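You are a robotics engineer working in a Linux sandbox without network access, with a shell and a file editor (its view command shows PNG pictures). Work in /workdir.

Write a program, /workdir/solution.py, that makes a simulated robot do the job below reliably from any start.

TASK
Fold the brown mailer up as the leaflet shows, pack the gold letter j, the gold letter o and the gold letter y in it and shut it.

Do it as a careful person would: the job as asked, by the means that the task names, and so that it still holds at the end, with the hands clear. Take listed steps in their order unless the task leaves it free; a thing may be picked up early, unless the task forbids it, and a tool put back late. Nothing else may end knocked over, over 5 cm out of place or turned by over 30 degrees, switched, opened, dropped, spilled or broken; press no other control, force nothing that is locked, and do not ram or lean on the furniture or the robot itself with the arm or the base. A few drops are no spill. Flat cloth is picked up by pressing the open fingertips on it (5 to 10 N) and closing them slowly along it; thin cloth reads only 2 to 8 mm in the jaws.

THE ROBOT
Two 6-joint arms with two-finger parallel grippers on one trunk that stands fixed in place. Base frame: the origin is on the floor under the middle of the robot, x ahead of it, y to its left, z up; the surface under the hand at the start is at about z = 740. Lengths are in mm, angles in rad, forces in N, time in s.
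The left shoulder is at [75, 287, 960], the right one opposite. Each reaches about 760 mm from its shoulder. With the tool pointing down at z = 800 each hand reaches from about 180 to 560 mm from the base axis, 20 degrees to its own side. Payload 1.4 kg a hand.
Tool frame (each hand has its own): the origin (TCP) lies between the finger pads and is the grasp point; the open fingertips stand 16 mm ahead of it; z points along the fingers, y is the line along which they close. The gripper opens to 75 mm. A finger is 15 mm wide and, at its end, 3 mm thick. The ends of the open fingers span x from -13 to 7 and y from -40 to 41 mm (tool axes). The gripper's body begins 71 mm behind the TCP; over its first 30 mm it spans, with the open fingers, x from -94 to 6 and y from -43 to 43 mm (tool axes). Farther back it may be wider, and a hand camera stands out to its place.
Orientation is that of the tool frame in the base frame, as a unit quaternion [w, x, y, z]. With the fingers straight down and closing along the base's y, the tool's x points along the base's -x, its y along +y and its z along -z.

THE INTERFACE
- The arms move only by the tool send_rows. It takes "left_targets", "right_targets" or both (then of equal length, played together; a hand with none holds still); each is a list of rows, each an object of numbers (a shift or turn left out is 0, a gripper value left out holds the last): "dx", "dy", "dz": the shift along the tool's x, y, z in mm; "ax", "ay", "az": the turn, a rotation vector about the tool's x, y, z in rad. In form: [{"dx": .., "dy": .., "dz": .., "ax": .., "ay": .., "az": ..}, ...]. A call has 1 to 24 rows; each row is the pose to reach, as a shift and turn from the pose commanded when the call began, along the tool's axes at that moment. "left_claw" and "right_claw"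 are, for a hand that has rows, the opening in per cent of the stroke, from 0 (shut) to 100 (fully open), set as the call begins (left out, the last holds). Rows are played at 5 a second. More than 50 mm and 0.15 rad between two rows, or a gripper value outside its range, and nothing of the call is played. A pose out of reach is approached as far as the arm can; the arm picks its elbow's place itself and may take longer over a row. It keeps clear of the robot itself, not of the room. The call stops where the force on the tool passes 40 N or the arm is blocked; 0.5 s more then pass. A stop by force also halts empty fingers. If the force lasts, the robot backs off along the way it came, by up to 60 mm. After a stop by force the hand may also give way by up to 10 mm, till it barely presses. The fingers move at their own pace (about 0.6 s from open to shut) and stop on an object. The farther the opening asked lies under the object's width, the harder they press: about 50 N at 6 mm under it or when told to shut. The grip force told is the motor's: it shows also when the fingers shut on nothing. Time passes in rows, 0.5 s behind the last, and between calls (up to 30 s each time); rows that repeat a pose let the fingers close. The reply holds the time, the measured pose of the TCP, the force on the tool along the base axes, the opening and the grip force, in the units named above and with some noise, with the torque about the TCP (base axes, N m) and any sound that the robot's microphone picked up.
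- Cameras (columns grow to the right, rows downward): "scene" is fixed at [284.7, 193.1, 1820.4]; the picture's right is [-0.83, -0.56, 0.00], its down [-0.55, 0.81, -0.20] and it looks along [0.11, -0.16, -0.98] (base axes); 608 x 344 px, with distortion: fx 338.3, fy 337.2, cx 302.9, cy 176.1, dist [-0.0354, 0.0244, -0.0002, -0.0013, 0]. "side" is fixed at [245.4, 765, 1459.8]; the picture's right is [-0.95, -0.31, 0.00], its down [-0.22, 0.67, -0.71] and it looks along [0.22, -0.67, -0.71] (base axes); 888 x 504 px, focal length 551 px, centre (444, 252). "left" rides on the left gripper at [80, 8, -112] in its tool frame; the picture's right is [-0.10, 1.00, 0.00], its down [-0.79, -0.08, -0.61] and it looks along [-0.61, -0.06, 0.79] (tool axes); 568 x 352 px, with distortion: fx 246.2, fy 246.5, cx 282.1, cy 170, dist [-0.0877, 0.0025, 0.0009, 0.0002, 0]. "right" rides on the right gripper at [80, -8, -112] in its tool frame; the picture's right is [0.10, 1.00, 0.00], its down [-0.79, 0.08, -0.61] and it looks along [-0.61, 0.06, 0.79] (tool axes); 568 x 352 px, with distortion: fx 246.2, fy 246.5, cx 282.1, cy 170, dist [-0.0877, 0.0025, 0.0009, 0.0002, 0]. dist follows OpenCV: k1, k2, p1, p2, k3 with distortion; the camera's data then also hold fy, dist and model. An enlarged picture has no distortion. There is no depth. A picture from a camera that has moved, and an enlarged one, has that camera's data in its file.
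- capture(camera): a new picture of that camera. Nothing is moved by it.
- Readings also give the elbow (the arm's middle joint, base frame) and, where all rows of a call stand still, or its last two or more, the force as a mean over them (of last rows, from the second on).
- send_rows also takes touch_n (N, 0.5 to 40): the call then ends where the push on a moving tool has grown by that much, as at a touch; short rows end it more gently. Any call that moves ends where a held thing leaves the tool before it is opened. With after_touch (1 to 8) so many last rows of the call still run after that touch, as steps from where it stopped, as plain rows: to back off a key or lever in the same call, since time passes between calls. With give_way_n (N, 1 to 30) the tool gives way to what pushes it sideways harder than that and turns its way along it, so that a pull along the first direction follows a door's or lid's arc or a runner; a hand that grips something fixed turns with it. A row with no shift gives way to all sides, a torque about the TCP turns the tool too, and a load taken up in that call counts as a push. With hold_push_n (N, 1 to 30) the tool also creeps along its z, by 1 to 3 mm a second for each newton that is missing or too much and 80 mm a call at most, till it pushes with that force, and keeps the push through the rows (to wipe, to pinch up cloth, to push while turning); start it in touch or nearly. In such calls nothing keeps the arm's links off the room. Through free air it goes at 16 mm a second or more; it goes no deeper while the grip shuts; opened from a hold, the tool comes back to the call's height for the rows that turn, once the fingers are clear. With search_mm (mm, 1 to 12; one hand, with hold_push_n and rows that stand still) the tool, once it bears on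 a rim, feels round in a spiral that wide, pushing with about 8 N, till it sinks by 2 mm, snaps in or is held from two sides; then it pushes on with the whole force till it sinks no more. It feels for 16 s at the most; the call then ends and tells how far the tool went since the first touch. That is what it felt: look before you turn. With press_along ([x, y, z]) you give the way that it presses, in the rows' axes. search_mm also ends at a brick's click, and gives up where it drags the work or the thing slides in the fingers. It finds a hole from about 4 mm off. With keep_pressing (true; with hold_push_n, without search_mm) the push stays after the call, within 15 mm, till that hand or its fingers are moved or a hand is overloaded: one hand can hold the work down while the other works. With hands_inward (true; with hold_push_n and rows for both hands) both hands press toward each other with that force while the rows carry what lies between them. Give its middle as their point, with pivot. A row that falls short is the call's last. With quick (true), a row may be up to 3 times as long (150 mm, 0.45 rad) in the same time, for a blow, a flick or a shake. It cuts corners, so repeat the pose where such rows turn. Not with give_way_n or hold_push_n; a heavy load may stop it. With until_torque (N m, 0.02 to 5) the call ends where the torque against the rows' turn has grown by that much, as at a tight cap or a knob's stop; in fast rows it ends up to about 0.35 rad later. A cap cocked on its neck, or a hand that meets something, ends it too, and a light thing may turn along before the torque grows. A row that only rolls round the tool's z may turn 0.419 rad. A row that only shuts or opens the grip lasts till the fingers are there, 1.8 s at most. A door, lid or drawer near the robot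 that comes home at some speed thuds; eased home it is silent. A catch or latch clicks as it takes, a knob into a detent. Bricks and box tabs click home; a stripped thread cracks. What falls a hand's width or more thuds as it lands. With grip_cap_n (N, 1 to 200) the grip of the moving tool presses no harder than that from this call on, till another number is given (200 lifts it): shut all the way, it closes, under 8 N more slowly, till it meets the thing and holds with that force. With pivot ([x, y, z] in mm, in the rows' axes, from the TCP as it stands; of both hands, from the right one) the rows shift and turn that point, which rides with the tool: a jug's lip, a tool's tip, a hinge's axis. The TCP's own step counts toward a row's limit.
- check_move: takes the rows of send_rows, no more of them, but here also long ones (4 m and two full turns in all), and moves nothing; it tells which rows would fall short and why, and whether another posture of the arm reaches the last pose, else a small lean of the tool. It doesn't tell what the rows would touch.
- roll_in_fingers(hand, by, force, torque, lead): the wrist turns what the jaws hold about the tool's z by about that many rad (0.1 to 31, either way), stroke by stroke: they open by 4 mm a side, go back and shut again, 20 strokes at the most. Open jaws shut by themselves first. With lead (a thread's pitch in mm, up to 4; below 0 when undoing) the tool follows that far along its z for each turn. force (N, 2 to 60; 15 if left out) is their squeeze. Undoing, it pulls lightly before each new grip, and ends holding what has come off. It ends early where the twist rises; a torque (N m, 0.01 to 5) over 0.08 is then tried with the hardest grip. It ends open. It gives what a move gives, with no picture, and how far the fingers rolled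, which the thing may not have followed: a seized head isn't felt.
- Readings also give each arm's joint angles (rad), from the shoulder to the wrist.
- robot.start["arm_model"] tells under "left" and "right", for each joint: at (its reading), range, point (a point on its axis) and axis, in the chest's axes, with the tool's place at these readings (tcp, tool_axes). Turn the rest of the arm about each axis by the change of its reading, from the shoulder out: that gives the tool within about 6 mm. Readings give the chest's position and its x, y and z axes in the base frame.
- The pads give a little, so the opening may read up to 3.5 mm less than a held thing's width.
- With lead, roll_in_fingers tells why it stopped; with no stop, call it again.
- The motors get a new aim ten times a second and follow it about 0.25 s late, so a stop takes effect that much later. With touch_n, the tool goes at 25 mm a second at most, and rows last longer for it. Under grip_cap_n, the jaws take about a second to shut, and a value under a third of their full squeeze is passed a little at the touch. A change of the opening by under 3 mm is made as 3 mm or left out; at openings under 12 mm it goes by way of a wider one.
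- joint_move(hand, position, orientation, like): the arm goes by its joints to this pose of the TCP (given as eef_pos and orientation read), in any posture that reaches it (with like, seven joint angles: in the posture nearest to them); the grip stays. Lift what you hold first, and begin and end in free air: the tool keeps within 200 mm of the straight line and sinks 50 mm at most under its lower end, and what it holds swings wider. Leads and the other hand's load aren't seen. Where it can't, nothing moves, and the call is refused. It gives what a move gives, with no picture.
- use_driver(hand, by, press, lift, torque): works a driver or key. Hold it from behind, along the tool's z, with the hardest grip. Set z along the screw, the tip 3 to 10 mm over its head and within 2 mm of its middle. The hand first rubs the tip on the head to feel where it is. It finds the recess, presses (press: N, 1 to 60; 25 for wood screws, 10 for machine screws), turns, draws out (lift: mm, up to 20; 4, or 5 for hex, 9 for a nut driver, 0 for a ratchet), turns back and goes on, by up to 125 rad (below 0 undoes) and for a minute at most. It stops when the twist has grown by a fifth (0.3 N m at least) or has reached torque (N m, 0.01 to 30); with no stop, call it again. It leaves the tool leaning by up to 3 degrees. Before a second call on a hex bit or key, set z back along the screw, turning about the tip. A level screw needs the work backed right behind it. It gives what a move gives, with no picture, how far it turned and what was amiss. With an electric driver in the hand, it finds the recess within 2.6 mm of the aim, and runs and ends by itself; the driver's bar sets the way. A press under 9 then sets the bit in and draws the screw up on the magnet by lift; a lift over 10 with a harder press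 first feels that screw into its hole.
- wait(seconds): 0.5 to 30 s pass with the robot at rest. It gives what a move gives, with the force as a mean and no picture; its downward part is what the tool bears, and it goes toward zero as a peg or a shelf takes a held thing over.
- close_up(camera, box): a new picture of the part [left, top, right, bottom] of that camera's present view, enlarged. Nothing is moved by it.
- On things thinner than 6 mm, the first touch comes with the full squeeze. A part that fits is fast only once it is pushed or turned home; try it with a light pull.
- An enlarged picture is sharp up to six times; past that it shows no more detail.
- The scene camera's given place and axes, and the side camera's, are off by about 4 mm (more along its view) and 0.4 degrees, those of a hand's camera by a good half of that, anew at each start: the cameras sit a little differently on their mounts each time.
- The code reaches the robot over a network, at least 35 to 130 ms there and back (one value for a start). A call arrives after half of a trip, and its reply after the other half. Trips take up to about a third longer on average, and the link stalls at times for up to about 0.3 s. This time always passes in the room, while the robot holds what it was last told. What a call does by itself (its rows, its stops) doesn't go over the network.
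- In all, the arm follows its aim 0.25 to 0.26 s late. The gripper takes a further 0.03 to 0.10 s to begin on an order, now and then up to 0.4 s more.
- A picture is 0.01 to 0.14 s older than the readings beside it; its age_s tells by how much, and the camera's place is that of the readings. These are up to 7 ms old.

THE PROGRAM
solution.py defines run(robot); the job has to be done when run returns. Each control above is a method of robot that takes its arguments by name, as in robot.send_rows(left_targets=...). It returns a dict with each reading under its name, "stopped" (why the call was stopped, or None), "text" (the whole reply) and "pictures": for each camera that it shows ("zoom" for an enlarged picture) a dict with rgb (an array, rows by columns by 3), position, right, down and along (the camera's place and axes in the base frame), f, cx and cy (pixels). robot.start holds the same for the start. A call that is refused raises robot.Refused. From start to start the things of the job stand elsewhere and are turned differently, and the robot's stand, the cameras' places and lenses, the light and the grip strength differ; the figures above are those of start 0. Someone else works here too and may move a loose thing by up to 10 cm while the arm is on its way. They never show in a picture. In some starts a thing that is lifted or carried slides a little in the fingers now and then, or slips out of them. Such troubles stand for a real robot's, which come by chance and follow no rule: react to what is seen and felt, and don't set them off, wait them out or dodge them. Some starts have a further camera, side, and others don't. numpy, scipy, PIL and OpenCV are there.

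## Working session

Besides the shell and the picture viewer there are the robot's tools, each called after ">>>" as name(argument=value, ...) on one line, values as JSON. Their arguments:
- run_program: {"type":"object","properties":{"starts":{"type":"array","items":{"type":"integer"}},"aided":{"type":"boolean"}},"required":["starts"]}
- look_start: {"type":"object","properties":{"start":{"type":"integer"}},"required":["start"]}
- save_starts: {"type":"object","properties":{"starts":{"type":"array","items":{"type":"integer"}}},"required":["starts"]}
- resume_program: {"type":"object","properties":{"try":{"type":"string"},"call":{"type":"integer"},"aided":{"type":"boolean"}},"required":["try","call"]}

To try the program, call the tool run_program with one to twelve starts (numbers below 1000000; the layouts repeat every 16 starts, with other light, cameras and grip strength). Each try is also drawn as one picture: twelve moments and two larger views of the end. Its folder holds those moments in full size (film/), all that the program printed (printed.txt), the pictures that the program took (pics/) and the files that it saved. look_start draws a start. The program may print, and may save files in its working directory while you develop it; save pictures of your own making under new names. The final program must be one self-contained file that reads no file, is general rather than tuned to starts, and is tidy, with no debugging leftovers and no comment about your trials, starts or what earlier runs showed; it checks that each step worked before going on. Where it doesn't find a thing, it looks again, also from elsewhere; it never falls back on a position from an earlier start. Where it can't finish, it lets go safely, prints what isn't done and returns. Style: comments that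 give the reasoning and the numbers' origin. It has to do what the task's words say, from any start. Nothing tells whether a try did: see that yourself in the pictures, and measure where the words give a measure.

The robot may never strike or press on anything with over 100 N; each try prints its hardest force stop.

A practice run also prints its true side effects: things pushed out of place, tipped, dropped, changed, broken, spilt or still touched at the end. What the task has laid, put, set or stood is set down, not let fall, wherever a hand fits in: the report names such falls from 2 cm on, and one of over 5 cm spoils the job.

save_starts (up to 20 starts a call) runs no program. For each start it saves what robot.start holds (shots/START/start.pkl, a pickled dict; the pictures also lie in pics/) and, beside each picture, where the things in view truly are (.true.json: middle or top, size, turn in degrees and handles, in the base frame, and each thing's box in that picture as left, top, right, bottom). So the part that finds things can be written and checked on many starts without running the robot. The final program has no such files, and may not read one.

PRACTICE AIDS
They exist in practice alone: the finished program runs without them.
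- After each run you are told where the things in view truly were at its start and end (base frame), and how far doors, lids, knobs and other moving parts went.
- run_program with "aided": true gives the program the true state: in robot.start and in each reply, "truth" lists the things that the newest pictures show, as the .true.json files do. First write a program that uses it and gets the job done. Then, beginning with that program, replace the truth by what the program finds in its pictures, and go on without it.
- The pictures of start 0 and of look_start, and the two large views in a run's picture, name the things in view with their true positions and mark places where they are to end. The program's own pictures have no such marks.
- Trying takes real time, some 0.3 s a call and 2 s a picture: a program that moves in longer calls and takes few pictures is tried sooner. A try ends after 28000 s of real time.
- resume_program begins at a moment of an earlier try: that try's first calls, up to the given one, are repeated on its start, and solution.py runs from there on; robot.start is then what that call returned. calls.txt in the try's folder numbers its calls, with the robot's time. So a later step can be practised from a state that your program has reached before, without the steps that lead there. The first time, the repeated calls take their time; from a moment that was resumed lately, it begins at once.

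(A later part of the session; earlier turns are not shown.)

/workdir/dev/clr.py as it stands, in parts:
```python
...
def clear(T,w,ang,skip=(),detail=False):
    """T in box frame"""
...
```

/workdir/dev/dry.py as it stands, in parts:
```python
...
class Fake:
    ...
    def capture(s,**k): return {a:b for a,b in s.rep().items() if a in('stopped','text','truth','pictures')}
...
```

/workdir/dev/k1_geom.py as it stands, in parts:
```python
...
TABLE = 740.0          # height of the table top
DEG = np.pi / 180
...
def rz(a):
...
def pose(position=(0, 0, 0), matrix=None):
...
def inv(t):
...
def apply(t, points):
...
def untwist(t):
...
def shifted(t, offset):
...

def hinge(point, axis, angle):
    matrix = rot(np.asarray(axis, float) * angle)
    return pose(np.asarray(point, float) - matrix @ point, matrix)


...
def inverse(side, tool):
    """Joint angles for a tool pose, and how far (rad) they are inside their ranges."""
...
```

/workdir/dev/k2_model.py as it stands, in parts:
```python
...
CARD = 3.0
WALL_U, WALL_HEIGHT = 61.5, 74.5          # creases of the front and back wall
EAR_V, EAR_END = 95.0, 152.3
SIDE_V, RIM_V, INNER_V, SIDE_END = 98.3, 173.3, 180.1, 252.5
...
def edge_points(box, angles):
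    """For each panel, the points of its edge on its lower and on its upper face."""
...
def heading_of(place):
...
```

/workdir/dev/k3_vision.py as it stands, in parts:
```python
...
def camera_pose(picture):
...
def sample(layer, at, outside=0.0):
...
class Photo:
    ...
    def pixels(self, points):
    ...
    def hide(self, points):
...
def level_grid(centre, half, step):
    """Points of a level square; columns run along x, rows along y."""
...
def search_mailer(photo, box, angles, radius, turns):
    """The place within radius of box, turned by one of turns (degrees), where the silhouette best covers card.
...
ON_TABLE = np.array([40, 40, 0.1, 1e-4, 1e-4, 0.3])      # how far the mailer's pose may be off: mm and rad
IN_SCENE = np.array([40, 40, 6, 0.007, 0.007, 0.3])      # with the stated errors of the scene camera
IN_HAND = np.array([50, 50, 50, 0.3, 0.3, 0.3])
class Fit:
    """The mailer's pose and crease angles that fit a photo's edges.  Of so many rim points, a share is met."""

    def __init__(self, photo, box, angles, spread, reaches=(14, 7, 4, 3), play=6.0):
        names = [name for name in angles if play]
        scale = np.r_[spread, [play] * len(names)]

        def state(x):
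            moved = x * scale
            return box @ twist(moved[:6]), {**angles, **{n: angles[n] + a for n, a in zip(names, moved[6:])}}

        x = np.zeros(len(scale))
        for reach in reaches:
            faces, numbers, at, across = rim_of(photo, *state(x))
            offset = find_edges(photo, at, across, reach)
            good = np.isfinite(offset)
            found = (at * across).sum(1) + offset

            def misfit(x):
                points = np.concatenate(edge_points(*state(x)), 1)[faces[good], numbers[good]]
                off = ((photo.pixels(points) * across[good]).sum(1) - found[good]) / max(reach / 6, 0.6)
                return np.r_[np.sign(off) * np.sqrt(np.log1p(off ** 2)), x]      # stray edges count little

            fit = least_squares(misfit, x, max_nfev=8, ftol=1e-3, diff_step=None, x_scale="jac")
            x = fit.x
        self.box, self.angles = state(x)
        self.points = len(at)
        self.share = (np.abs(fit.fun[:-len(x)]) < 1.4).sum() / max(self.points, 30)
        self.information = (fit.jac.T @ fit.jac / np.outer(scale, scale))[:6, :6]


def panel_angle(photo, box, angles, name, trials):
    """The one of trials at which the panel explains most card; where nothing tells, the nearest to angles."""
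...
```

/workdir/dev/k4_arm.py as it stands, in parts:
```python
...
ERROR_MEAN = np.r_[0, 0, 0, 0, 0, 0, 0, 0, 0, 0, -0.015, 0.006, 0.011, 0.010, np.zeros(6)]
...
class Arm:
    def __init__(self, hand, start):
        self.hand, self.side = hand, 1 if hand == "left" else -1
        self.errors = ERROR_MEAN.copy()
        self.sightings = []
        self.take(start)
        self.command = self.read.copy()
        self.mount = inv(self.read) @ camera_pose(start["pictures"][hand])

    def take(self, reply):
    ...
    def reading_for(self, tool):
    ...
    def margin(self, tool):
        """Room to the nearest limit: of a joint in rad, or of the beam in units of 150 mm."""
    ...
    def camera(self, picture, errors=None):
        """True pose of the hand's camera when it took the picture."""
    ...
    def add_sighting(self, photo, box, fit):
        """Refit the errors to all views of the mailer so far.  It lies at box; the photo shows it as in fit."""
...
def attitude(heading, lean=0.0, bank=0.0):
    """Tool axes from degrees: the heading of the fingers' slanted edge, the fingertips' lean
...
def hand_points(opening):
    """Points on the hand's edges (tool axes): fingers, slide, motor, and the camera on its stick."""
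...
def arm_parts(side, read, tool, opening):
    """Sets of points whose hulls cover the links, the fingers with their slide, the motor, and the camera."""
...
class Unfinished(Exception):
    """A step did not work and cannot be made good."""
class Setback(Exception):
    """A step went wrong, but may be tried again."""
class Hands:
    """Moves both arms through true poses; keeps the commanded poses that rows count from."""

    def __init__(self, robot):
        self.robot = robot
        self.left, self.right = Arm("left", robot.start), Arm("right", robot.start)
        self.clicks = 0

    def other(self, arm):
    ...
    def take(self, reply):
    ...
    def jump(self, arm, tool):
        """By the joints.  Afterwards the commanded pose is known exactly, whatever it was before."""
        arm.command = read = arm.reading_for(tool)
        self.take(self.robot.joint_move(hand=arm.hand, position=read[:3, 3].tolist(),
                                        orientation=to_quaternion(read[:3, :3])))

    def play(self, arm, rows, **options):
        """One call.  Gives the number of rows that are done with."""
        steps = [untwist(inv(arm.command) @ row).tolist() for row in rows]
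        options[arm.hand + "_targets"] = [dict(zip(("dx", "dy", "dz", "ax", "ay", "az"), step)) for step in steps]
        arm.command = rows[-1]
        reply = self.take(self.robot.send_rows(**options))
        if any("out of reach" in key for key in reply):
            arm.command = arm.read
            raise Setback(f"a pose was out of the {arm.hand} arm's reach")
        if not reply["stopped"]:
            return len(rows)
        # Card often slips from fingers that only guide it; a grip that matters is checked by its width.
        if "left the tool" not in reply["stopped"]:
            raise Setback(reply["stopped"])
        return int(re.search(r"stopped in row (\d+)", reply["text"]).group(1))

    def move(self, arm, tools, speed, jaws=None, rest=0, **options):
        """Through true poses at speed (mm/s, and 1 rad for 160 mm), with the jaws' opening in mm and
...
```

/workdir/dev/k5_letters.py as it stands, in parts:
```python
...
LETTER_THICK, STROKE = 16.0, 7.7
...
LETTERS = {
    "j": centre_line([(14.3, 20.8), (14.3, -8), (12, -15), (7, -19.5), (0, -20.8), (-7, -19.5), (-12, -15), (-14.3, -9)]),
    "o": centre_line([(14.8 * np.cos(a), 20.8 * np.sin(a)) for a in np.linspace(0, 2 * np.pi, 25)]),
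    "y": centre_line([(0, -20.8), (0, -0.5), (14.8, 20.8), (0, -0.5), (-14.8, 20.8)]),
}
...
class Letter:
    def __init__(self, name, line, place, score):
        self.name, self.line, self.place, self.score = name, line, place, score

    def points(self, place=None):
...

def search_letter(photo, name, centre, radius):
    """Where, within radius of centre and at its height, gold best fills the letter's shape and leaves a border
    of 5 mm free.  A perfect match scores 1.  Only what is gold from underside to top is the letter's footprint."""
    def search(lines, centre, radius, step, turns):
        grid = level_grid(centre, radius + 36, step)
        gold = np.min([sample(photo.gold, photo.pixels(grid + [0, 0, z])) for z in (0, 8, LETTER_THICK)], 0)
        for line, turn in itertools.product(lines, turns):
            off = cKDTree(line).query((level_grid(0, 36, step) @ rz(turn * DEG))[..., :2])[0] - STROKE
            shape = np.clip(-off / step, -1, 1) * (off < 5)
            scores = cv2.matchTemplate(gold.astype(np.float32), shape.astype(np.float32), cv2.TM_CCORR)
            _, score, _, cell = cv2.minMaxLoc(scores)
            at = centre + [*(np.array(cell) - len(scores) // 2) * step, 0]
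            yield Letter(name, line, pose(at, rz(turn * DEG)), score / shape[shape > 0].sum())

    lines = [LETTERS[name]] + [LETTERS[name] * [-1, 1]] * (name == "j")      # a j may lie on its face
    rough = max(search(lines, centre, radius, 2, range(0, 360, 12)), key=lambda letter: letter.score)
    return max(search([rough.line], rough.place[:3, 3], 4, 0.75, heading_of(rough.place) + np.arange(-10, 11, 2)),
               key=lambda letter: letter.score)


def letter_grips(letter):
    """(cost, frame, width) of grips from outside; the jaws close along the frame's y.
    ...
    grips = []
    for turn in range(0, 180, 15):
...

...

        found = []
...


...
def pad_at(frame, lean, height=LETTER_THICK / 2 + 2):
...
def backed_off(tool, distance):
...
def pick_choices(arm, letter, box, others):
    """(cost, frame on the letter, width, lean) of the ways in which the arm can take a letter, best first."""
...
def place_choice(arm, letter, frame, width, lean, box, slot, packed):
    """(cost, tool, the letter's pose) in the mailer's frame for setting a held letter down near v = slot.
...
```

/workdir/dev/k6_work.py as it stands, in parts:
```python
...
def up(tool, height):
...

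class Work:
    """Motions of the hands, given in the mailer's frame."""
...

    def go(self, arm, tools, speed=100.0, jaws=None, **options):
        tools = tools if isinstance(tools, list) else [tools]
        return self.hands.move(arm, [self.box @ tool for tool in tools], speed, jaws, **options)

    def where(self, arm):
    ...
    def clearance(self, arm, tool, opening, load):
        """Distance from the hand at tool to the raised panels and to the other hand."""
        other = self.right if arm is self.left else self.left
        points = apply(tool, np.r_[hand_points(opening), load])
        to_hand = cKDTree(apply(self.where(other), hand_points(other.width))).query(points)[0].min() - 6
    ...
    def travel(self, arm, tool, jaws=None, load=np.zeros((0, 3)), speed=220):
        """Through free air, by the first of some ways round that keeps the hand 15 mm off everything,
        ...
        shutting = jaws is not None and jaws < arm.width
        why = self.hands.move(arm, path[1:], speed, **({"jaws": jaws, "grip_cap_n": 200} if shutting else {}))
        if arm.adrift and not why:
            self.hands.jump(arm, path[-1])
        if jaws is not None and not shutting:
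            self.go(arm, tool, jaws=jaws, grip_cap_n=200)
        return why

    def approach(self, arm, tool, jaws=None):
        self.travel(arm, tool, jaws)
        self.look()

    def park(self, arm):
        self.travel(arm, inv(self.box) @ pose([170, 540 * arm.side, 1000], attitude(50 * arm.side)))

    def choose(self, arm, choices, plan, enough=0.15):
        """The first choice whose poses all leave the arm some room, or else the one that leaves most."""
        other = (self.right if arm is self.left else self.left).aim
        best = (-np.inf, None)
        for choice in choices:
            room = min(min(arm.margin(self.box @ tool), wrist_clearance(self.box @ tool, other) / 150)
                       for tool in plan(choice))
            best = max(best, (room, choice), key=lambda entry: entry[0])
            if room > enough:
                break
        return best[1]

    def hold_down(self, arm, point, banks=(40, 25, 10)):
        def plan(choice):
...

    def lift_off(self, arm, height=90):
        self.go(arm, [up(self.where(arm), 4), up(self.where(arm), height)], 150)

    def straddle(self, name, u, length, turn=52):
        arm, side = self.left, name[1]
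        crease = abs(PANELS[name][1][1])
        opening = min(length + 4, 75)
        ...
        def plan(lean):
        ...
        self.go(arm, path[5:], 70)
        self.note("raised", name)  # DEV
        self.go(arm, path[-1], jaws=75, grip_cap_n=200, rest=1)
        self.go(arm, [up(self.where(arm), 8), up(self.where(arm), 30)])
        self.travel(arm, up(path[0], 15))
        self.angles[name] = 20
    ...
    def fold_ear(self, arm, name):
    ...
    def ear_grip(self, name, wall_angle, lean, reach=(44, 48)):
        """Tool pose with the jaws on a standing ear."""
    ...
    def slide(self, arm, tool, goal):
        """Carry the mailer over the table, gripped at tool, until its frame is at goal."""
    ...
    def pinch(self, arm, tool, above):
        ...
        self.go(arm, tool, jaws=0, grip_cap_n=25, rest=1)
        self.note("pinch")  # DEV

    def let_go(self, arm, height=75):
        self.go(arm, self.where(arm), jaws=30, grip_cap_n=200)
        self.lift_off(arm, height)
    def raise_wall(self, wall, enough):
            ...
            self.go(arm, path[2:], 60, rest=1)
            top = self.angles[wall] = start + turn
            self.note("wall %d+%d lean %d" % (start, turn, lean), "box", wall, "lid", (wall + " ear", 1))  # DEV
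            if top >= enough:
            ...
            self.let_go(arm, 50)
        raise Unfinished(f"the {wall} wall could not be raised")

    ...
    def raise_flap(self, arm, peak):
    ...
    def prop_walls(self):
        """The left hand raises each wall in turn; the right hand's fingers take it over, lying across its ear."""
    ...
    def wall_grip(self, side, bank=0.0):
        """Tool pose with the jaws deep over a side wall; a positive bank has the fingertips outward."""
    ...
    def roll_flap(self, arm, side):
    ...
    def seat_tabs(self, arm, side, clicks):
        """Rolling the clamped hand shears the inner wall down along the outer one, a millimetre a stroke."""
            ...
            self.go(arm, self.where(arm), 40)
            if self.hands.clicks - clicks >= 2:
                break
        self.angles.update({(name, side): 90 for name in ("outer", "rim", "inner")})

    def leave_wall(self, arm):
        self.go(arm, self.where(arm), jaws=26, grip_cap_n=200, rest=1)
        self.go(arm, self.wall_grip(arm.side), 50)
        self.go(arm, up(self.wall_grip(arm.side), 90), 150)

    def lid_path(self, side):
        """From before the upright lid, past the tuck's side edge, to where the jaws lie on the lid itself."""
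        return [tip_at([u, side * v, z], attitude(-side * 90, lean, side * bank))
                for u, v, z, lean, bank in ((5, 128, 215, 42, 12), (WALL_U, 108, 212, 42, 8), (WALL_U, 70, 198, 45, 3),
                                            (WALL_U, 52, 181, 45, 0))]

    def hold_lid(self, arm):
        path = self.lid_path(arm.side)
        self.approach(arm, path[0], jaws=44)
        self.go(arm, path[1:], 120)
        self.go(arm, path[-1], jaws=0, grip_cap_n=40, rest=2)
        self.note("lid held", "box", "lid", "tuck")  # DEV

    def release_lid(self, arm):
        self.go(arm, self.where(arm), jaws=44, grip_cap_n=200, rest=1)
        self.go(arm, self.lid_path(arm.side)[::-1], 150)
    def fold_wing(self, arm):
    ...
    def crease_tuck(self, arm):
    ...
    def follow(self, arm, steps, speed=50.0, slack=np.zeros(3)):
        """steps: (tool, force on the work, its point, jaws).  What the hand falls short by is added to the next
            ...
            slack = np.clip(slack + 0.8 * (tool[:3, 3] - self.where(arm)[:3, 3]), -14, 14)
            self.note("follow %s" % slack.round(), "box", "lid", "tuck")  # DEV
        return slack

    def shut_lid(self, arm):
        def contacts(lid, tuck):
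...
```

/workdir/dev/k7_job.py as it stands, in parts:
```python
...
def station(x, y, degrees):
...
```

```bash
cd /workdir/dev && python3 - <<'E'
def sub(s,a,b,n=1):
    assert s.count(a)>=1,a
    return s.replace(a,b) if n==0 else s.replace(a,b,n)

s=open('k3_vision.py').read()
s=sub(s,'''    def __init__(self, photo, box, angles, spread, reaches=(14, 7, 4, 3), play=6.0):
        names = [name for name in angles if play]
        scale = np.r_[spread, [play] * len(names)]
''','''    def __init__(self, photo, box, angles, spread, loose=(), reaches=(14, 7, 4, 3)):
        scale = np.r_[spread, [6.0] * len(loose)]      # loose panels may be some 6 degrees off
''')
s=sub(s,"for n, a in zip(names, moved[6:])}}","for n, a in zip(loose, moved[6:])}}")
s=sub(s,'''max_nfev=8, ftol=1e-3, diff_step=None, x_scale="jac")''','''max_nfev=8, ftol=1e-3, x_scale="jac")''')
open('k3_vision.py','w').write(s)

s=open('k4_arm.py').read()
s=sub(s,'''        self.sightings = []
''','''        self.sightings = []
        self.adrift = True                 # whether the commanded pose is known only roughly
''')
s=sub(s,'''        arm.command = read = arm.reading_for(tool)
''','''        read = arm.reading_for(tool)
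        arm.command, arm.adrift = read, False
''')
s=sub(s,'''        if any("out of reach" in key for key in reply):
            arm.command = arm.read
            raise Setback(f"a pose was out of the {arm.hand} arm's reach")
''','''        short = [float(mm) for mm in re.findall(r"short by ([\\d.]+) mm", reply["text"])]
        arm.adrift |= bool(short)
        if max(short, default=0) > 15:
            arm.command = arm.read
            raise Setback(f"a pose was out of the {arm.hand} arm's reach")
''')
open('k4_arm.py','w').write(s)

s=open('k5_letters.py').read()
i=s.index('def search_letter'); j=s.index('def letter_grips')
s=s[:i]+'''def search_letter(photo, guess, radius, turn):
    """Where, within radius and turn (degrees) of the guess, gold best fills the letter's shape and leaves a border
    of 5 mm free.  A perfect match scores 1.  Only what is gold from underside to top is the letter's footprint."""
    def search(place, radius, step, turns):
        grid = level_grid(place[:3, 3], radius + 36, step)
        gold = np.min([sample(photo.gold, photo.pixels(grid + [0, 0, z])) for z in (0, 8, LETTER_THICK)], 0)
        for heading in heading_of(place) + turns:
            off = cKDTree(guess.line).query((level_grid(0, 36, step) @ rz(heading * DEG))[..., :2])[0] - STROKE
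            shape = np.clip(-off / step, -1, 1) * (off < 5)
            scores = cv2.matchTemplate(gold.astype(np.float32), shape.astype(np.float32), cv2.TM_CCORR)
            _, score, _, cell = cv2.minMaxLoc(scores)
            at = place[:3, 3] + [*(np.array(cell) - len(scores) // 2) * step, 0]
            yield Letter(guess.name, guess.line, pose(at, rz(heading * DEG)), score / shape[shape > 0].sum())

    rough = max(search(guess.place, radius, 2, np.arange(-turn, turn + 1, 12)), key=lambda letter: letter.score)
    return max(search(rough.place, 4, 0.75, np.arange(-10, 11, 2)), key=lambda letter: letter.score)


def read_letters(views, radius, least):
    """The letters that are seen near some spots.  views: (photo, spot).  The best matches take their places first,
    since a j also fits much of an o.  A j may lie on its face."""
    shapes = [*LETTERS.items(), ("j", LETTERS["j"] * [-1, 1])]
    matches = [search_letter(photo, Letter(name, line, pose(spot)), radius, 180)
               for photo, spot in views for name, line in shapes]
    found = {}
    for letter in sorted(matches, key=lambda letter: -letter.score):
        if letter.score > least and all(gap(letter.place, other.place, 0) > 20 for other in found.values()):
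            found.setdefault(letter.name, letter)
    return found


'''+s[j:]
s=sub(s,"def __init__(self, name, line, place, score):","def __init__(self, name, line, place, score=0.0):")
open('k5_letters.py','w').write(s)

s=open('k1_geom.py').read()
s=sub(s,'''def hinge(''','''def gap(a, b, radius=100):
    """How far two poses are apart, at most, for a point within radius of their origin."""
    step = untwist(inv(a) @ b)
    return np.linalg.norm(step[:3]) + radius * np.linalg.norm(step[3:])


def hinge(''')
open('k1_geom.py','w').write(s)

s=open('k6_work.py').read()
i=s.index('class Work:'); j=s.index('    def go(self')
head=s[:i]; body=s[j:]
k=body.index('    def hold_down(')
motions=body[:k]; folds=body[k:]
motions=sub(motions,'''        other = self.right if arm is self.left else self.left
''','''        other = self.hands.other(arm)
''')
motions=sub(motions,"(self.right if arm is self.left else self.left).aim","self.hands.other(arm).aim")
motions=sub(motions,"        return self.hands.move(arm, [self.box @","        self.hands.move(arm, [self.box @")
i=motions.index('        why = self.hands.move'); j=motions.index('    def choose')
motions=motions[:i]+'''        self.hands.move(arm, path[1:], speed, **({"jaws": jaws, "grip_cap_n": 200} if shutting else {}))
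        if arm.adrift:
            self.hands.jump(arm, path[-1])
        if jaws is not None and not shutting:
            self.go(arm, tool, jaws=jaws, grip_cap_n=200)

    def park(self, *arms):
        """Beside the table, where the scene camera sees past the arm."""
        for arm in arms:
            if gap(arm.aim, parking_place(arm)) > 40:
                self.travel(arm, inv(self.box) @ parking_place(arm))

    def lift_off(self, arm, height=90):
        self.go(arm, [up(self.where(arm), 4), up(self.where(arm), height)], 150)

    def retreat(self):
        """Ease every push, let go, and draw the fingers out along their length."""
        for arm in (self.left, self.right):
            if gap(arm.aim, parking_place(arm)) > 40:
                with contextlib.suppress(Setback):
                    here = self.where(arm)
                    self.go(arm, here, jaws=arm.width + 20 * (arm.width > 1), grip_cap_n=200, rest=2)
                    self.go(arm, self.choose(arm, [backed_off(here, d) for d in (70, 40, 15)], lambda t: [t], 0.03))
        self.park(self.left, self.right)

'''+motions[j:]
folds=sub(folds,'''    def lift_off(self, arm, height=90):
        self.go(arm, [up(self.where(arm), 4), up(self.where(arm), height)], 150)

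''','')
open('k6_work.py','w').write(head+'''def parking_place(arm):
    return pose([170, 540 * arm.side, 1000], attitude(50 * arm.side))


class Moving:
    """Motions of the hands, given in the mailer's frame."""

    def __init__(self, robot):
        self.robot, self.hands = robot, Hands(robot)
        self.left, self.right = self.hands.left, self.hands.right
        self.box = station(400, 50, 0)     # the middle of the table, till the mailer has been found
        self.angles = {}                   # of the creases that have been folded, in degrees
        self.note = lambda *a, **k: None  # DEV

'''+motions.rstrip()+'\n')
open('k8_fold.py','w').write('''from k7_look import *  # DEV


class Folding(Looking):
    """The folds.  Paths follow the panels' arcs about their creases."""

'''+folds)
s=open('k1_geom.py').read(); open('k1_geom.py','w').write('import contextlib\n'+s)
E
mv k7_job.py old/k7_job_047.py
cat > k7_look.py <<'E'
from k6_work import *  # DEV

BOARD = TABLE + 9      # top of the board that the letters lie on


class Looking(Moving):
    """Keeps track of the mailer with the scene camera, and uses the hands' cameras from nearby."""

    def __init__(self, robot):
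        super().__init__(robot)
        self.scene_error = np.eye(4)       # from the scene camera's stated pose to its fitted one
        self.locked = set()                # panels that the tabs hold at right angles

    def scene_photo(self, points=None):
        """The whole scene, or the part with these points enlarged."""
        if points is None:
            picture = self.robot.capture(camera="scene")["pictures"]["scene"]
        else:
            whole = self.robot.start["pictures"]["scene"]
            at, size = Photo(whole, self.scene_error @ camera_pose(whole)).pixels(points), np.array(whole["rgb"].shape[1::-1])
            box = np.r_[np.clip(at.min(0) - 14, 0, size - 28), np.clip(at.max(0) + 14, 28, size)]
            picture = self.robot.close_up(camera="scene", box=box.tolist())["pictures"]["zoom"]
        photo = Photo(picture, self.scene_error @ camera_pose(picture))
        for arm in (self.left, self.right):
            for part in arm_parts(arm.side, arm.read, arm.tool, arm.width):
                photo.hide(part)
        return photo

    def hand_photo(self, arm):
        self.hands.take(self.robot.wait(seconds=0.5))      # pictures are up to 0.14 s older than their pose
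        picture = self.robot.capture(camera=arm.hand)["pictures"][arm.hand]
        photo, hand = Photo(picture, arm.camera(picture)), hand_points(arm.width)
        photo.hide(apply(arm.tool, hand[hand[:, 2] > -80]))
        return photo

    def overviews(self):
        """Photos of the table with the arms parked: the scene camera's, and if need be each hand's from above."""
        self.park(self.left, self.right)
        yield self.scene_photo()
        for arm in (self.right, self.left):
            self.travel(arm, inv(self.box) @ pose([300, 200 * arm.side, 1070], attitude(0, 5)), jaws=75)
            photo = self.hand_photo(arm)
            self.park(arm)
            yield photo

    def fit_mailer(self, box, names=(), spread=ON_TABLE):
        """Fit to a close-up of the place box.  The named panels may be at any angle."""
        angles = dict(self.angles)
        states = (angles, {**angles, **dict.fromkeys(names, 0)})
        photo = self.scene_photo(np.concatenate([faces[0] for state in states for faces in edge_points(box, state)]))

        def fit(box):
            return Fit(photo, box, angles, spread, [name for name in angles if name not in self.locked])

        if names:
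            box = fit(box).box
            for name in names + names[:-1]:
                angles[name] = panel_angle(photo, box, angles, name, range(0, 105, 4))
        return fit(box)

    def find_mailer(self, names=(), spread=ON_TABLE, turns=range(-44, 45, 4)):
        for photo in self.overviews():
            fit = self.fit_mailer(search_mailer(photo, self.box, self.angles, 300, turns), names, spread)
            if fit.share > 0.7:
                return fit
        raise Unfinished("the mailer cannot be made out")

    def settle(self, fit):
        """Take the fitted place as the mailer's.  Gives how far that is from where it was thought to be."""
        before, self.box = self.box, station(*fit.box[:2, 3], heading_of(fit.box))
        self.note("look", fit=fit, before=before)  # DEV
        return gap(before, self.box)

    def look(self):
        """Follow the mailer with the hands where they are; a good fit meets over nine tenths of the rim."""
        fit = self.fit_mailer(self.box)
        if fit.share < 0.75:
            elsewhere = search_mailer(self.scene_photo(), self.box, self.angles, 130, range(-44, 45, 4))
            fit = max(fit, self.fit_mailer(elsewhere), key=lambda fit: fit.share)
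        if fit.share < 0.55:
            raise Setback("the mailer does not look as it should")
        return self.settle(fit)

    def survey(self, *names):
        """With the arms out of the way, measure the angles of the named panels."""
        self.park(self.right, self.left)
        fit = self.fit_mailer(self.box, names)
        if fit.share < 0.75:
            fit = self.find_mailer(names)
        self.settle(fit)
        self.angles.update({name: fit.angles[name] for name in names})
        self.note("survey", *names)  # DEV

    def approach(self, arm, tool, jaws=None):
        """To a pose near the mailer, which may have been shifted meanwhile."""
        self.travel(arm, tool, jaws)
        shift = self.look()
        if shift > 30:
            raise Setback("the mailer has been moved")
        if shift > 4:
            self.go(arm, tool)

    def calibration_views(self, arm):
        """Six poses that show much of the blank from 265 mm, and differ as widely as can be in the joints."""
        photo = self.hand_photo(arm)
        edges = np.concatenate([faces[1] for faces in edge_points(self.box, {})])
        views = []
        for heading, lean, bank, u, v in itertools.product((-70, -45, -20, 5, 25), (-15, 0, 15, 30), (-15, 0, 15),
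                                                           (0, 50), (-50, 30, 110, 190)):
            axes = attitude(heading * arm.side, lean, bank * arm.side)
            eye = apply(self.box, [u, v * arm.side, 0]) - 265 * axes @ [-0.35, 0, 0.94]
            tool = pose(eye - axes @ arm.mount[:3, 3], axes)
            if tool[2, 3] > TABLE + 85 and arm.margin(tool) > 0.15:
                photo.camera = tool @ arm.mount
                views.append((sample(photo.clear, photo.pixels(edges)).sum(), inverse(arm.side, tool)[0], tool))
        views = sorted(views, key=lambda view: -view[0])[:max(len(views) // 2, 12)]
        chosen = views[:1]
        while 0 < len(chosen) < 6:
            chosen.append(max(views, key=lambda view: min(np.linalg.norm(view[1] - other[1]) for other in chosen)))
        return [view[2] for view in chosen]

    def calibrate(self, arm):
        """Fit the arm's errors to its camera's views of the flat blank.  Gives whether that worked."""
        arm.sightings, arm.errors = [], ERROR_MEAN.copy()
        for tool in self.calibration_views(arm):
            self.travel(arm, inv(self.box) @ tool)
            photo = self.hand_photo(arm)
            guess = self.box if arm.sightings else search_mailer(photo, self.box, {}, 60, range(-12, 13, 3))
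            fit = Fit(photo, guess, {}, IN_HAND, reaches=(25, 15, 8, 4, 3))
            self.note("sighting", fit=fit, arm=arm)  # DEV
            if fit.share > 0.6 and fit.points > 60:
                arm.add_sighting(photo, self.box, fit)
        before = self.box
        self.survey()
        return len(arm.sightings) >= 4 and gap(before, self.box) < 3

    def find_letters(self, names):
        """The letters outside the mailer; looks from elsewhere till all of names are among them."""
        grid = level_grid(np.array([450, -50, BOARD + 12]), 480, 3)
        in_box = (np.abs(apply(inv(self.box), grid)[..., :2]) < [WALL_U + 5, SIDE_V + 5]).all(2)
        on_table = ~in_box & (np.abs(grid[..., 0] - 450) < 330)
        for photo in self.overviews():
            gold = cv2.dilate(((sample(photo.gold, photo.pixels(grid)) > 0.5) & on_table).astype(np.uint8), np.ones((3, 3)))
            _, labels, stats, _ = cv2.connectedComponentsWithStats(gold)
            areas = stats[:, cv2.CC_STAT_AREA] * 9      # a letter with its margin covers 1500 to 3000 square mm
            spots = [np.r_[grid[labels == k].mean(0)[:2], BOARD] for k in np.argsort(np.abs(areas - 2200))[:5]
                     if 700 < areas[k] < 9000]
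            found = read_letters([(self.scene_photo(spot + [[-45, -45, 0], [45, 45, 0], [45, -45, 0], [-45, 45, 0]])
                                   if photo.clear.shape == self.robot.start["pictures"]["scene"]["rgb"].shape[:2] else photo, spot)
                                  for spot in spots], 40, 0.7)
            self.note("letters", found=found)  # DEV
            if all(name in found for name in names):
                break
        return found

    def see_letter(self, arm, letter):
        """Its place by the hand's camera, which leaves out most of the arm's errors.  It lies on the board,
        unless its size is clearly that of a letter on the table."""
        photo = self.hand_photo(arm)
        on_board, on_table = (search_letter(photo, Letter(letter.name, letter.line, up(letter.place, z - letter.place[2, 3])), 24, 24)
                              for z in (BOARD, TABLE))
        self.note("seen", found={"b": on_board, "t": on_table}, arm=arm)  # DEV
        return on_table if on_table.score > on_board.score + 0.03 else on_board

    def look_inside(self):
        """The letters on the mailer's floor, seen from over the left wall."""
        self.park(self.right)
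        self.approach(self.left, pose([-12, -10, 178], attitude(-90, -10)), jaws=75)
        photo = self.hand_photo(self.left)
        found = read_letters([(photo, apply(self.box, [0, v, CARD])) for v in (-50, 0, 50)], 36, 0.55)
        self.note("inside", found=found)  # DEV
        self.park(self.left)
        return found

    def lid_angle(self):
        """From above a lid that stands ajar looks shut; from low beside the mailer it shows against the table."""
        self.travel(self.left, pose([-10, 190, 112], attitude(-90, 32)), jaws=75)
        photo = self.hand_photo(self.left)
        self.park(self.left)
        angle = panel_angle(photo, self.box, self.angles, "lid", range(40, 93, 2))
        fit = Fit(photo, self.box, {**self.angles, "lid": angle}, np.r_[[2] * 3, [0.005] * 3], ["lid"])
        self.note("lid angle %.0f %.0f %.2f %d" % (angle, fit.angles["lid"], fit.share, fit.points), "lid", "tuck")  # DEV
        return fit.angles["lid"]
E
cat > k9_job.py <<'E'
from k8_fold import *  # DEV

FIRST_EAR = ("back ear", 1)
EARS = (FIRST_EAR, ("back ear", -1), ("front ear", -1), ("front ear", 1))
SLOTS = (54, 0, -54)       # the letters' places across the floor

# Places on the table where both arms have the reach and the wrist travel for a step.
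LEFT_WALL_PLACE, RIGHT_WALL_PLACE, PACKING_PLACE = station(380, 190, 22), station(380, 168, 22), station(378, 145, 0)


def flap(side):
    return ("outer", side), ("rim", side), ("inner", side)


class Job(Folding):
    """Each step does what is still missing of its part, so that it can be repeated after a setback."""

    def __init__(self, robot):
        super().__init__(robot)
        self.ear_place = None
        self.letters, self.packed = {}, {}

    def lying(self, names, least):
        return [name for name in names if self.angles.get(name, 0) < least]

    def stand(self, names, least):
        self.survey(*names)
        return not self.lying(names, least)

    def locate(self):
        """The blank on the table is the measure for everything: the scene camera and both arms are fitted to it."""
        for arm in (self.right, self.left):
            self.hands.jump(arm, parking_place(arm))
        self.scene_error = np.eye(4)
        fit = self.find_mailer(spread=IN_SCENE, turns=range(-180, 180, 5))
        self.settle(fit)
        self.scene_error = self.box @ inv(fit.box)
        for arm in (self.left, self.right):
            if not any(self.calibrate(arm) for _ in range(3)):
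                raise Unfinished(f"the {arm.hand} hand's camera does not make out the blank")

    def carry_by_ear(self, goal):
        for _ in range(3):
            if gap(self.box, goal) > 16:
                grip = self.ear_grip(FIRST_EAR, self.angles.get("back", 0), 15)
                self.park(self.right)
                self.pinch(self.left, grip, up(grip, 70))
                self.slide(self.left, grip, goal)
                self.let_go(self.left)
                self.look()

    def stand_first_ear(self):
        self.hold_down(self.right, [0, -235, CARD])
        self.straddle(FIRST_EAR)
        self.fold_ear(self.left, FIRST_EAR)
        self.lift_off(self.right)

    def stand_ears(self):
        left, right = self.left, self.right
        if self.ear_place is None:      # 15 mm to the left keeps the turning blank off what lies to its right
            self.ear_place = station(np.clip(self.box[0, 3], 355, 405), max(self.box[1, 3] + 15, 200), 0)
        self.carry_by_ear(self.ear_place)
        ears = self.lying(EARS, 65)
        for name in self.lying([("inner", 1), ("inner", -1)], 5) + self.lying(ears, 35):
            self.straddle(name)
        for arm, spot, banks in ((left, [0, -140, CARD], (22, 10)), (right, [-20, 60, CARD], (40, 25, 10))):
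            own, other = [ear for ear in ears[::-1] if ear[1] == arm.side], self.hands.other(arm)
            if own:
                self.hold_down(other, spot, banks)
                for ear in own:
                    self.fold_ear(arm, ear)
                self.lift_off(other)
                self.park(other)

    def crease_flaps(self):
        self.carry_by_ear(self.ear_place)
        for arm, peak in ((self.left, 92), (self.right, 52)):
            other = self.hands.other(arm)
            if self.angles.get(("outer", arm.side), 0) < 0.3 * (peak - 25):
                if ("outer", arm.side) in self.angles:      # the finger missed the flap's end before
                    self.straddle(("inner", arm.side))
                self.park(arm)
                self.hold_down(other, [-10, -20 * arm.side, CARD], (25, 12))
                self.raise_flap(arm, peak)
                self.lift_off(other)

    def flaps_creased(self):
        self.survey(("outer", 1), ("outer", -1))
        return self.angles["outer", 1] > 20 and self.angles["outer", -1] > 8

    def build_left_wall(self):
        self.carry_by_ear(LEFT_WALL_PLACE)
        self.prop_walls()
        self.roll_in(self.left)
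        self.lift_off(self.right, 70)
        self.go(self.right, shifted(self.where(self.right), [0, -120, 60]), 150)

    def build_right_wall(self):
        self.hold_wall(RIGHT_WALL_PLACE)
        self.roll_in(self.right)
        self.park(self.right)
        self.look()
        self.slide(self.left, self.where(self.left), PACKING_PLACE)
        self.leave_wall(self.left)

    def wall_stands(self, side):
        """Seated tabs click; and a flap that is not held springs open, which shows from above."""
        self.locked -= set(flap(side))
        self.survey(*(("front", "back") if side == 1 else ()), *flap(side))
        if not self.seated[side] or self.angles["outer", side] < 75:
            return False
        self.locked |= {"front", "back", *EARS, *flap(side)}
        self.angles.update(dict.fromkeys(self.locked, 90))
        return True

    def plan_packing(self, name, slots):
        """Best first: (cost, slot, arm, frame of the grip, its width, lean, tool when set down, letter's pose then)."""
        letter = self.letters[name]
        others = [other.points() for other in self.letters.values() if other is not letter]
        packed = [other.points() for other in self.packed.values()]
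        plans = []
        for arm in (self.right, self.left):
            choices = pick_choices(arm, letter, self.box, others)
            choices = [c for c in choices if c[2] < 25][:3] + [c for c in choices if c[2] >= 25][:4]
            for slot, (cost, *grip) in itertools.product(slots, choices):
                price, *placing = place_choice(arm, letter, *grip, self.box, slot, packed)
                plans.append((cost + price, slot, arm, *grip, *placing))
            if any(plan[0] < 10 for plan in plans):
                break
        return sorted((plan for plan in plans if plan[0] < np.inf), key=lambda plan: plan[0])

    def pack_letters(self):
        if gap(self.box, PACKING_PLACE) > 30:
            self.hold_wall(PACKING_PLACE)
            self.leave_wall(self.left)
            self.look()
        names = [name for name in LETTERS if name not in self.packed]
        self.letters = self.find_letters(names)
        names = [name for name in LETTERS if name in self.letters]
        for name in names:
            self.packed.pop(name, None)
        slots = sorted(SLOTS, key=lambda v: -min([abs(v - p.place[1, 3]) for p in self.packed.values()], default=0))[:len(names)]
        costs = {(name, plan[1]): plan[0] for name in names for plan in self.plan_packing(name, slots)[::-1]}
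        slots = min(itertools.permutations(slots), key=lambda order: sum(costs.get(key, 50) for key in zip(names, order)))
        for name, slot in zip(names, slots):
            plans = self.plan_packing(name, [slot])
            if not plans:
                raise Setback(f"no hand can take the letter {name}")
            self.note("plan %s %.1f slot %d w%d lean %d" % (name, plans[0][0], slot, plans[0][4], plans[0][5]), arm=plans[0][2])  # DEV
            self.pack(self.letters[name], *plans[0][2:])

    def pack(self, letter, arm, frame, width, lean, down, lying):
        def check_grip():
            if arm.width < 3:
                raise Setback(f"the letter {letter.name} is not in the fingers")

        self.park(self.hands.other(arm))
        self.travel(arm, inv(self.box) @ backed_off(pad_at(letter.place @ frame, lean), 95), min(width + 22, 75))
        seen = self.see_letter(arm, letter)
        if seen.score < 0.6 or gap(seen.place, letter.place, 40) > 28:
            raise Setback(f"the letter {letter.name} has been moved")
        grip = pad_at(seen.place @ frame, lean)
        self.reach(arm, [inv(self.box) @ backed_off(grip, distance) for distance in (70, 30, 0)])
        self.go(arm, self.where(arm), jaws=0, grip_cap_n=12, rest=6)      # the letters are soft
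        self.note("grip " + letter.name)  # DEV
        check_grip()
        load = letter.points(inv(pad_at(frame, lean))) * 1.25
        try:
            self.go(arm, inv(self.box) @ up(grip, 30))
            check_grip()
            for _ in range(3):
                self.travel(arm, up(down, 100), load=load, speed=170)
                check_grip()
                if self.look() < 10:
                    break
            self.reach(arm, [up(down, height) for height in (90, 20, -1)])
        except Setback:
            if arm.width > 3:      # back to where it lay, so that letting go does not drop it
                self.travel(arm, inv(self.box) @ up(grip, 30), load=load, speed=120)
                self.go(arm, inv(self.box) @ grip, 60)
            raise
        self.note("down " + letter.name)  # DEV
        check_grip()
        self.go(arm, inv(self.box) @ arm.aim, jaws=width + 10, grip_cap_n=200, rest=1)
        self.go(arm, [backed_off(self.where(arm), 20), up(down, 100)], 120)
        self.packed[letter.name] = Letter(letter.name, letter.line, lying)
        del self.letters[letter.name]

    def letters_packed(self):
        """A letter that was set down inside, but is not made out there, must at least not be seen outside."""
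        self.survey()
        inside = self.look_inside()
        for name, letter in inside.items():
            self.packed[name] = Letter(name, letter.line, inv(self.box) @ letter.place)
        if len(inside) < len(LETTERS):
            for name in self.find_letters([]):
                self.packed.pop(name, None)
        return len(self.packed) == len(LETTERS)

    def fold_wings(self):
        for arm in (self.right, self.left):
            other = self.hands.other(arm)
            if self.lying([("wing", arm.side)], 68):
                self.hold_lid(other)
                self.fold_wing(arm)
                self.park(arm)
                self.release_lid(other)
                self.park(other)

    def fold_tuck(self):
        self.hold_lid(self.right)
        self.crease_tuck(self.right)

    def close_lid(self):
        self.shut_lid(self.left)

    def lid_shut(self):
        self.survey("lid", "tuck")
        self.angles["lid"] = self.lid_angle()
        return self.angles["lid"] > 86 and self.angles["tuck"] > 70

    def steps(self):
        """What is to be done, in the leaflet's order, how, and the check that it has been."""
        return [
            ("standing the first ear up", self.stand_first_ear, lambda: self.stand([FIRST_EAR], 65)),
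            ("standing the other ears up", self.stand_ears, lambda: self.stand(EARS, 65)),
            ("creasing the side flaps", self.crease_flaps, self.flaps_creased),
            ("raising front and back and locking the left wall", self.build_left_wall, lambda: self.wall_stands(1)),
            ("locking the right wall", self.build_right_wall, lambda: self.wall_stands(-1)),
            ("packing the letters", self.pack_letters, self.letters_packed),
            ("folding the lid's wings in", self.fold_wings, lambda: self.stand([("wing", 1), ("wing", -1)], 68)),
            ("folding the tuck flap", self.fold_tuck, lambda: self.stand(["tuck"], 25)),
            ("shutting the lid", self.close_lid, self.lid_shut),
        ]

    def attempt(self, what, action, check):
        for _ in range(4):
            for part in (action, check):
                try:
                    if part():
                        return
                except Setback as setback:
                    print(f"Setback in {what}: {setback}.")
                    self.retreat()
        raise Unfinished(f"{what} did not work in four attempts")


def run(robot):
    job = Job(robot)
    steps = job.steps()
    try:
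        job.locate()
        while steps:
            job.attempt(*steps[0])
            steps.pop(0)
    except (Unfinished, Setback, robot.Refused) as trouble:
        with contextlib.suppress(Setback, robot.Refused):
            job.retreat()
        print(f"Stopped: {trouble}.  Not done: {'; '.join(step[0] for step in steps)}.")
    else:
        print("The mailer is folded up, holds the three letters and is shut.")
E
python3 - <<'E'
def sub(s,a,b,n=1):
    assert s.count(a)>=1,a
    return s.replace(a,b) if n==0 else s.replace(a,b,n)
s=open('/workdir/dev/k8_fold.py').read()
s=sub(s,'''    def hold_down(''','''    def __init__(self, robot):
        super().__init__(robot)
        self.seated = {1: False, -1: False}      # whether a side wall's two tabs have clicked

    def hold_down(''')
s=sub(s,'''    def straddle(self, name, u, length, turn=52):
        arm, side = self.left, name[1]
''','''    def straddle(self, name):
        """Lift a panel that lies flat: one fingertip stands on the card at the crease, the other takes the
        panel's end, and the hand turns about the crease."""
        arm, side = self.left, name[1]
        u, length, turn = {"back ear": (90, EAR_END - EAR_V, 52), "front ear": (-82, EAR_END - EAR_V, 52),
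                           "inner": (-20 if side == 1 else 0, SIDE_END - INNER_V, 48)}[name[0]]
''')
s=sub(s,'''        self.note("raised", name)  # DEV
''','''        self.note("raised", name)  # DEV
        if arm.width < length / 2:
            raise Setback("a panel's end slipped from the finger")
''')
s=sub(s,'''        self.note("pinch")  # DEV
''','''        self.note("pinch")  # DEV
        if arm.width < 1:
            raise Setback("the fingers missed the ear")
''')
s=sub(s,'''            top = self.angles[wall] = start + turn
''','''            if arm.width < 1:
                raise Setback("the ear slipped from the fingers")
            top = self.angles[wall] = start + turn
''')
s=sub(s,'raise Unfinished(f"the {wall} wall could not be raised")','raise Setback(f"the {wall} wall could not be raised")')
s=sub(s,'''            if self.hands.clicks - clicks >= 2:
                break
        self.angles.update({(name, side): 90 for name in ("outer", "rim", "inner")})
''','''            if self.hands.clicks - clicks >= 2:
                self.angles.update({(name, side): 90 for name in ("outer", "rim", "inner")})
                return
        raise Setback("the tabs did not click")

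    def roll_in(self, arm):
        clicks = self.hands.clicks
        self.roll_flap(arm, arm.side)
        self.seat_tabs(arm, arm.side, clicks)
        self.seated[arm.side] = True
        self.leave_wall(arm)

    def hold_wall(self, goal):
        """The left hand takes the mailer by its finished wall and slides it to goal."""
        grip = self.wall_grip(1)
        self.approach(self.left, up(grip, 90), jaws=34)
        self.go(self.left, grip, rest=1)
        self.go(self.left, grip, jaws=0, grip_cap_n=40, rest=2)
        self.note("wall held", "box")  # DEV
        if not 5 < self.left.width < 15:
            raise Setback("the fingers missed the wall")
        self.look()
        self.slide(self.left, self.where(self.left), goal)
''')
s=sub(s,'''        self.note("lid held", "box", "lid", "tuck")  # DEV
''','''        self.note("lid held", "box", "lid", "tuck")  # DEV
        if arm.width < 1:
            raise Setback("the fingers missed the lid")
''')
s=sub(s,'''    def shut_lid(''','''    def reach(self, arm, tools):
        self.follow(arm, [(tool, np.zeros(3), None, None) for tool in tools], 90)

    def shut_lid(''')
s=sub(s,'''            self.note("follow %s" % slack.round(), "box", "lid", "tuck")  # DEV
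''','''            if jaws: self.note("follow %s" % slack.round(), "box", "lid", "tuck")  # DEV
''')
open('/workdir/dev/k8_fold.py','w').write(s)
E
```

```text
(no output)
```

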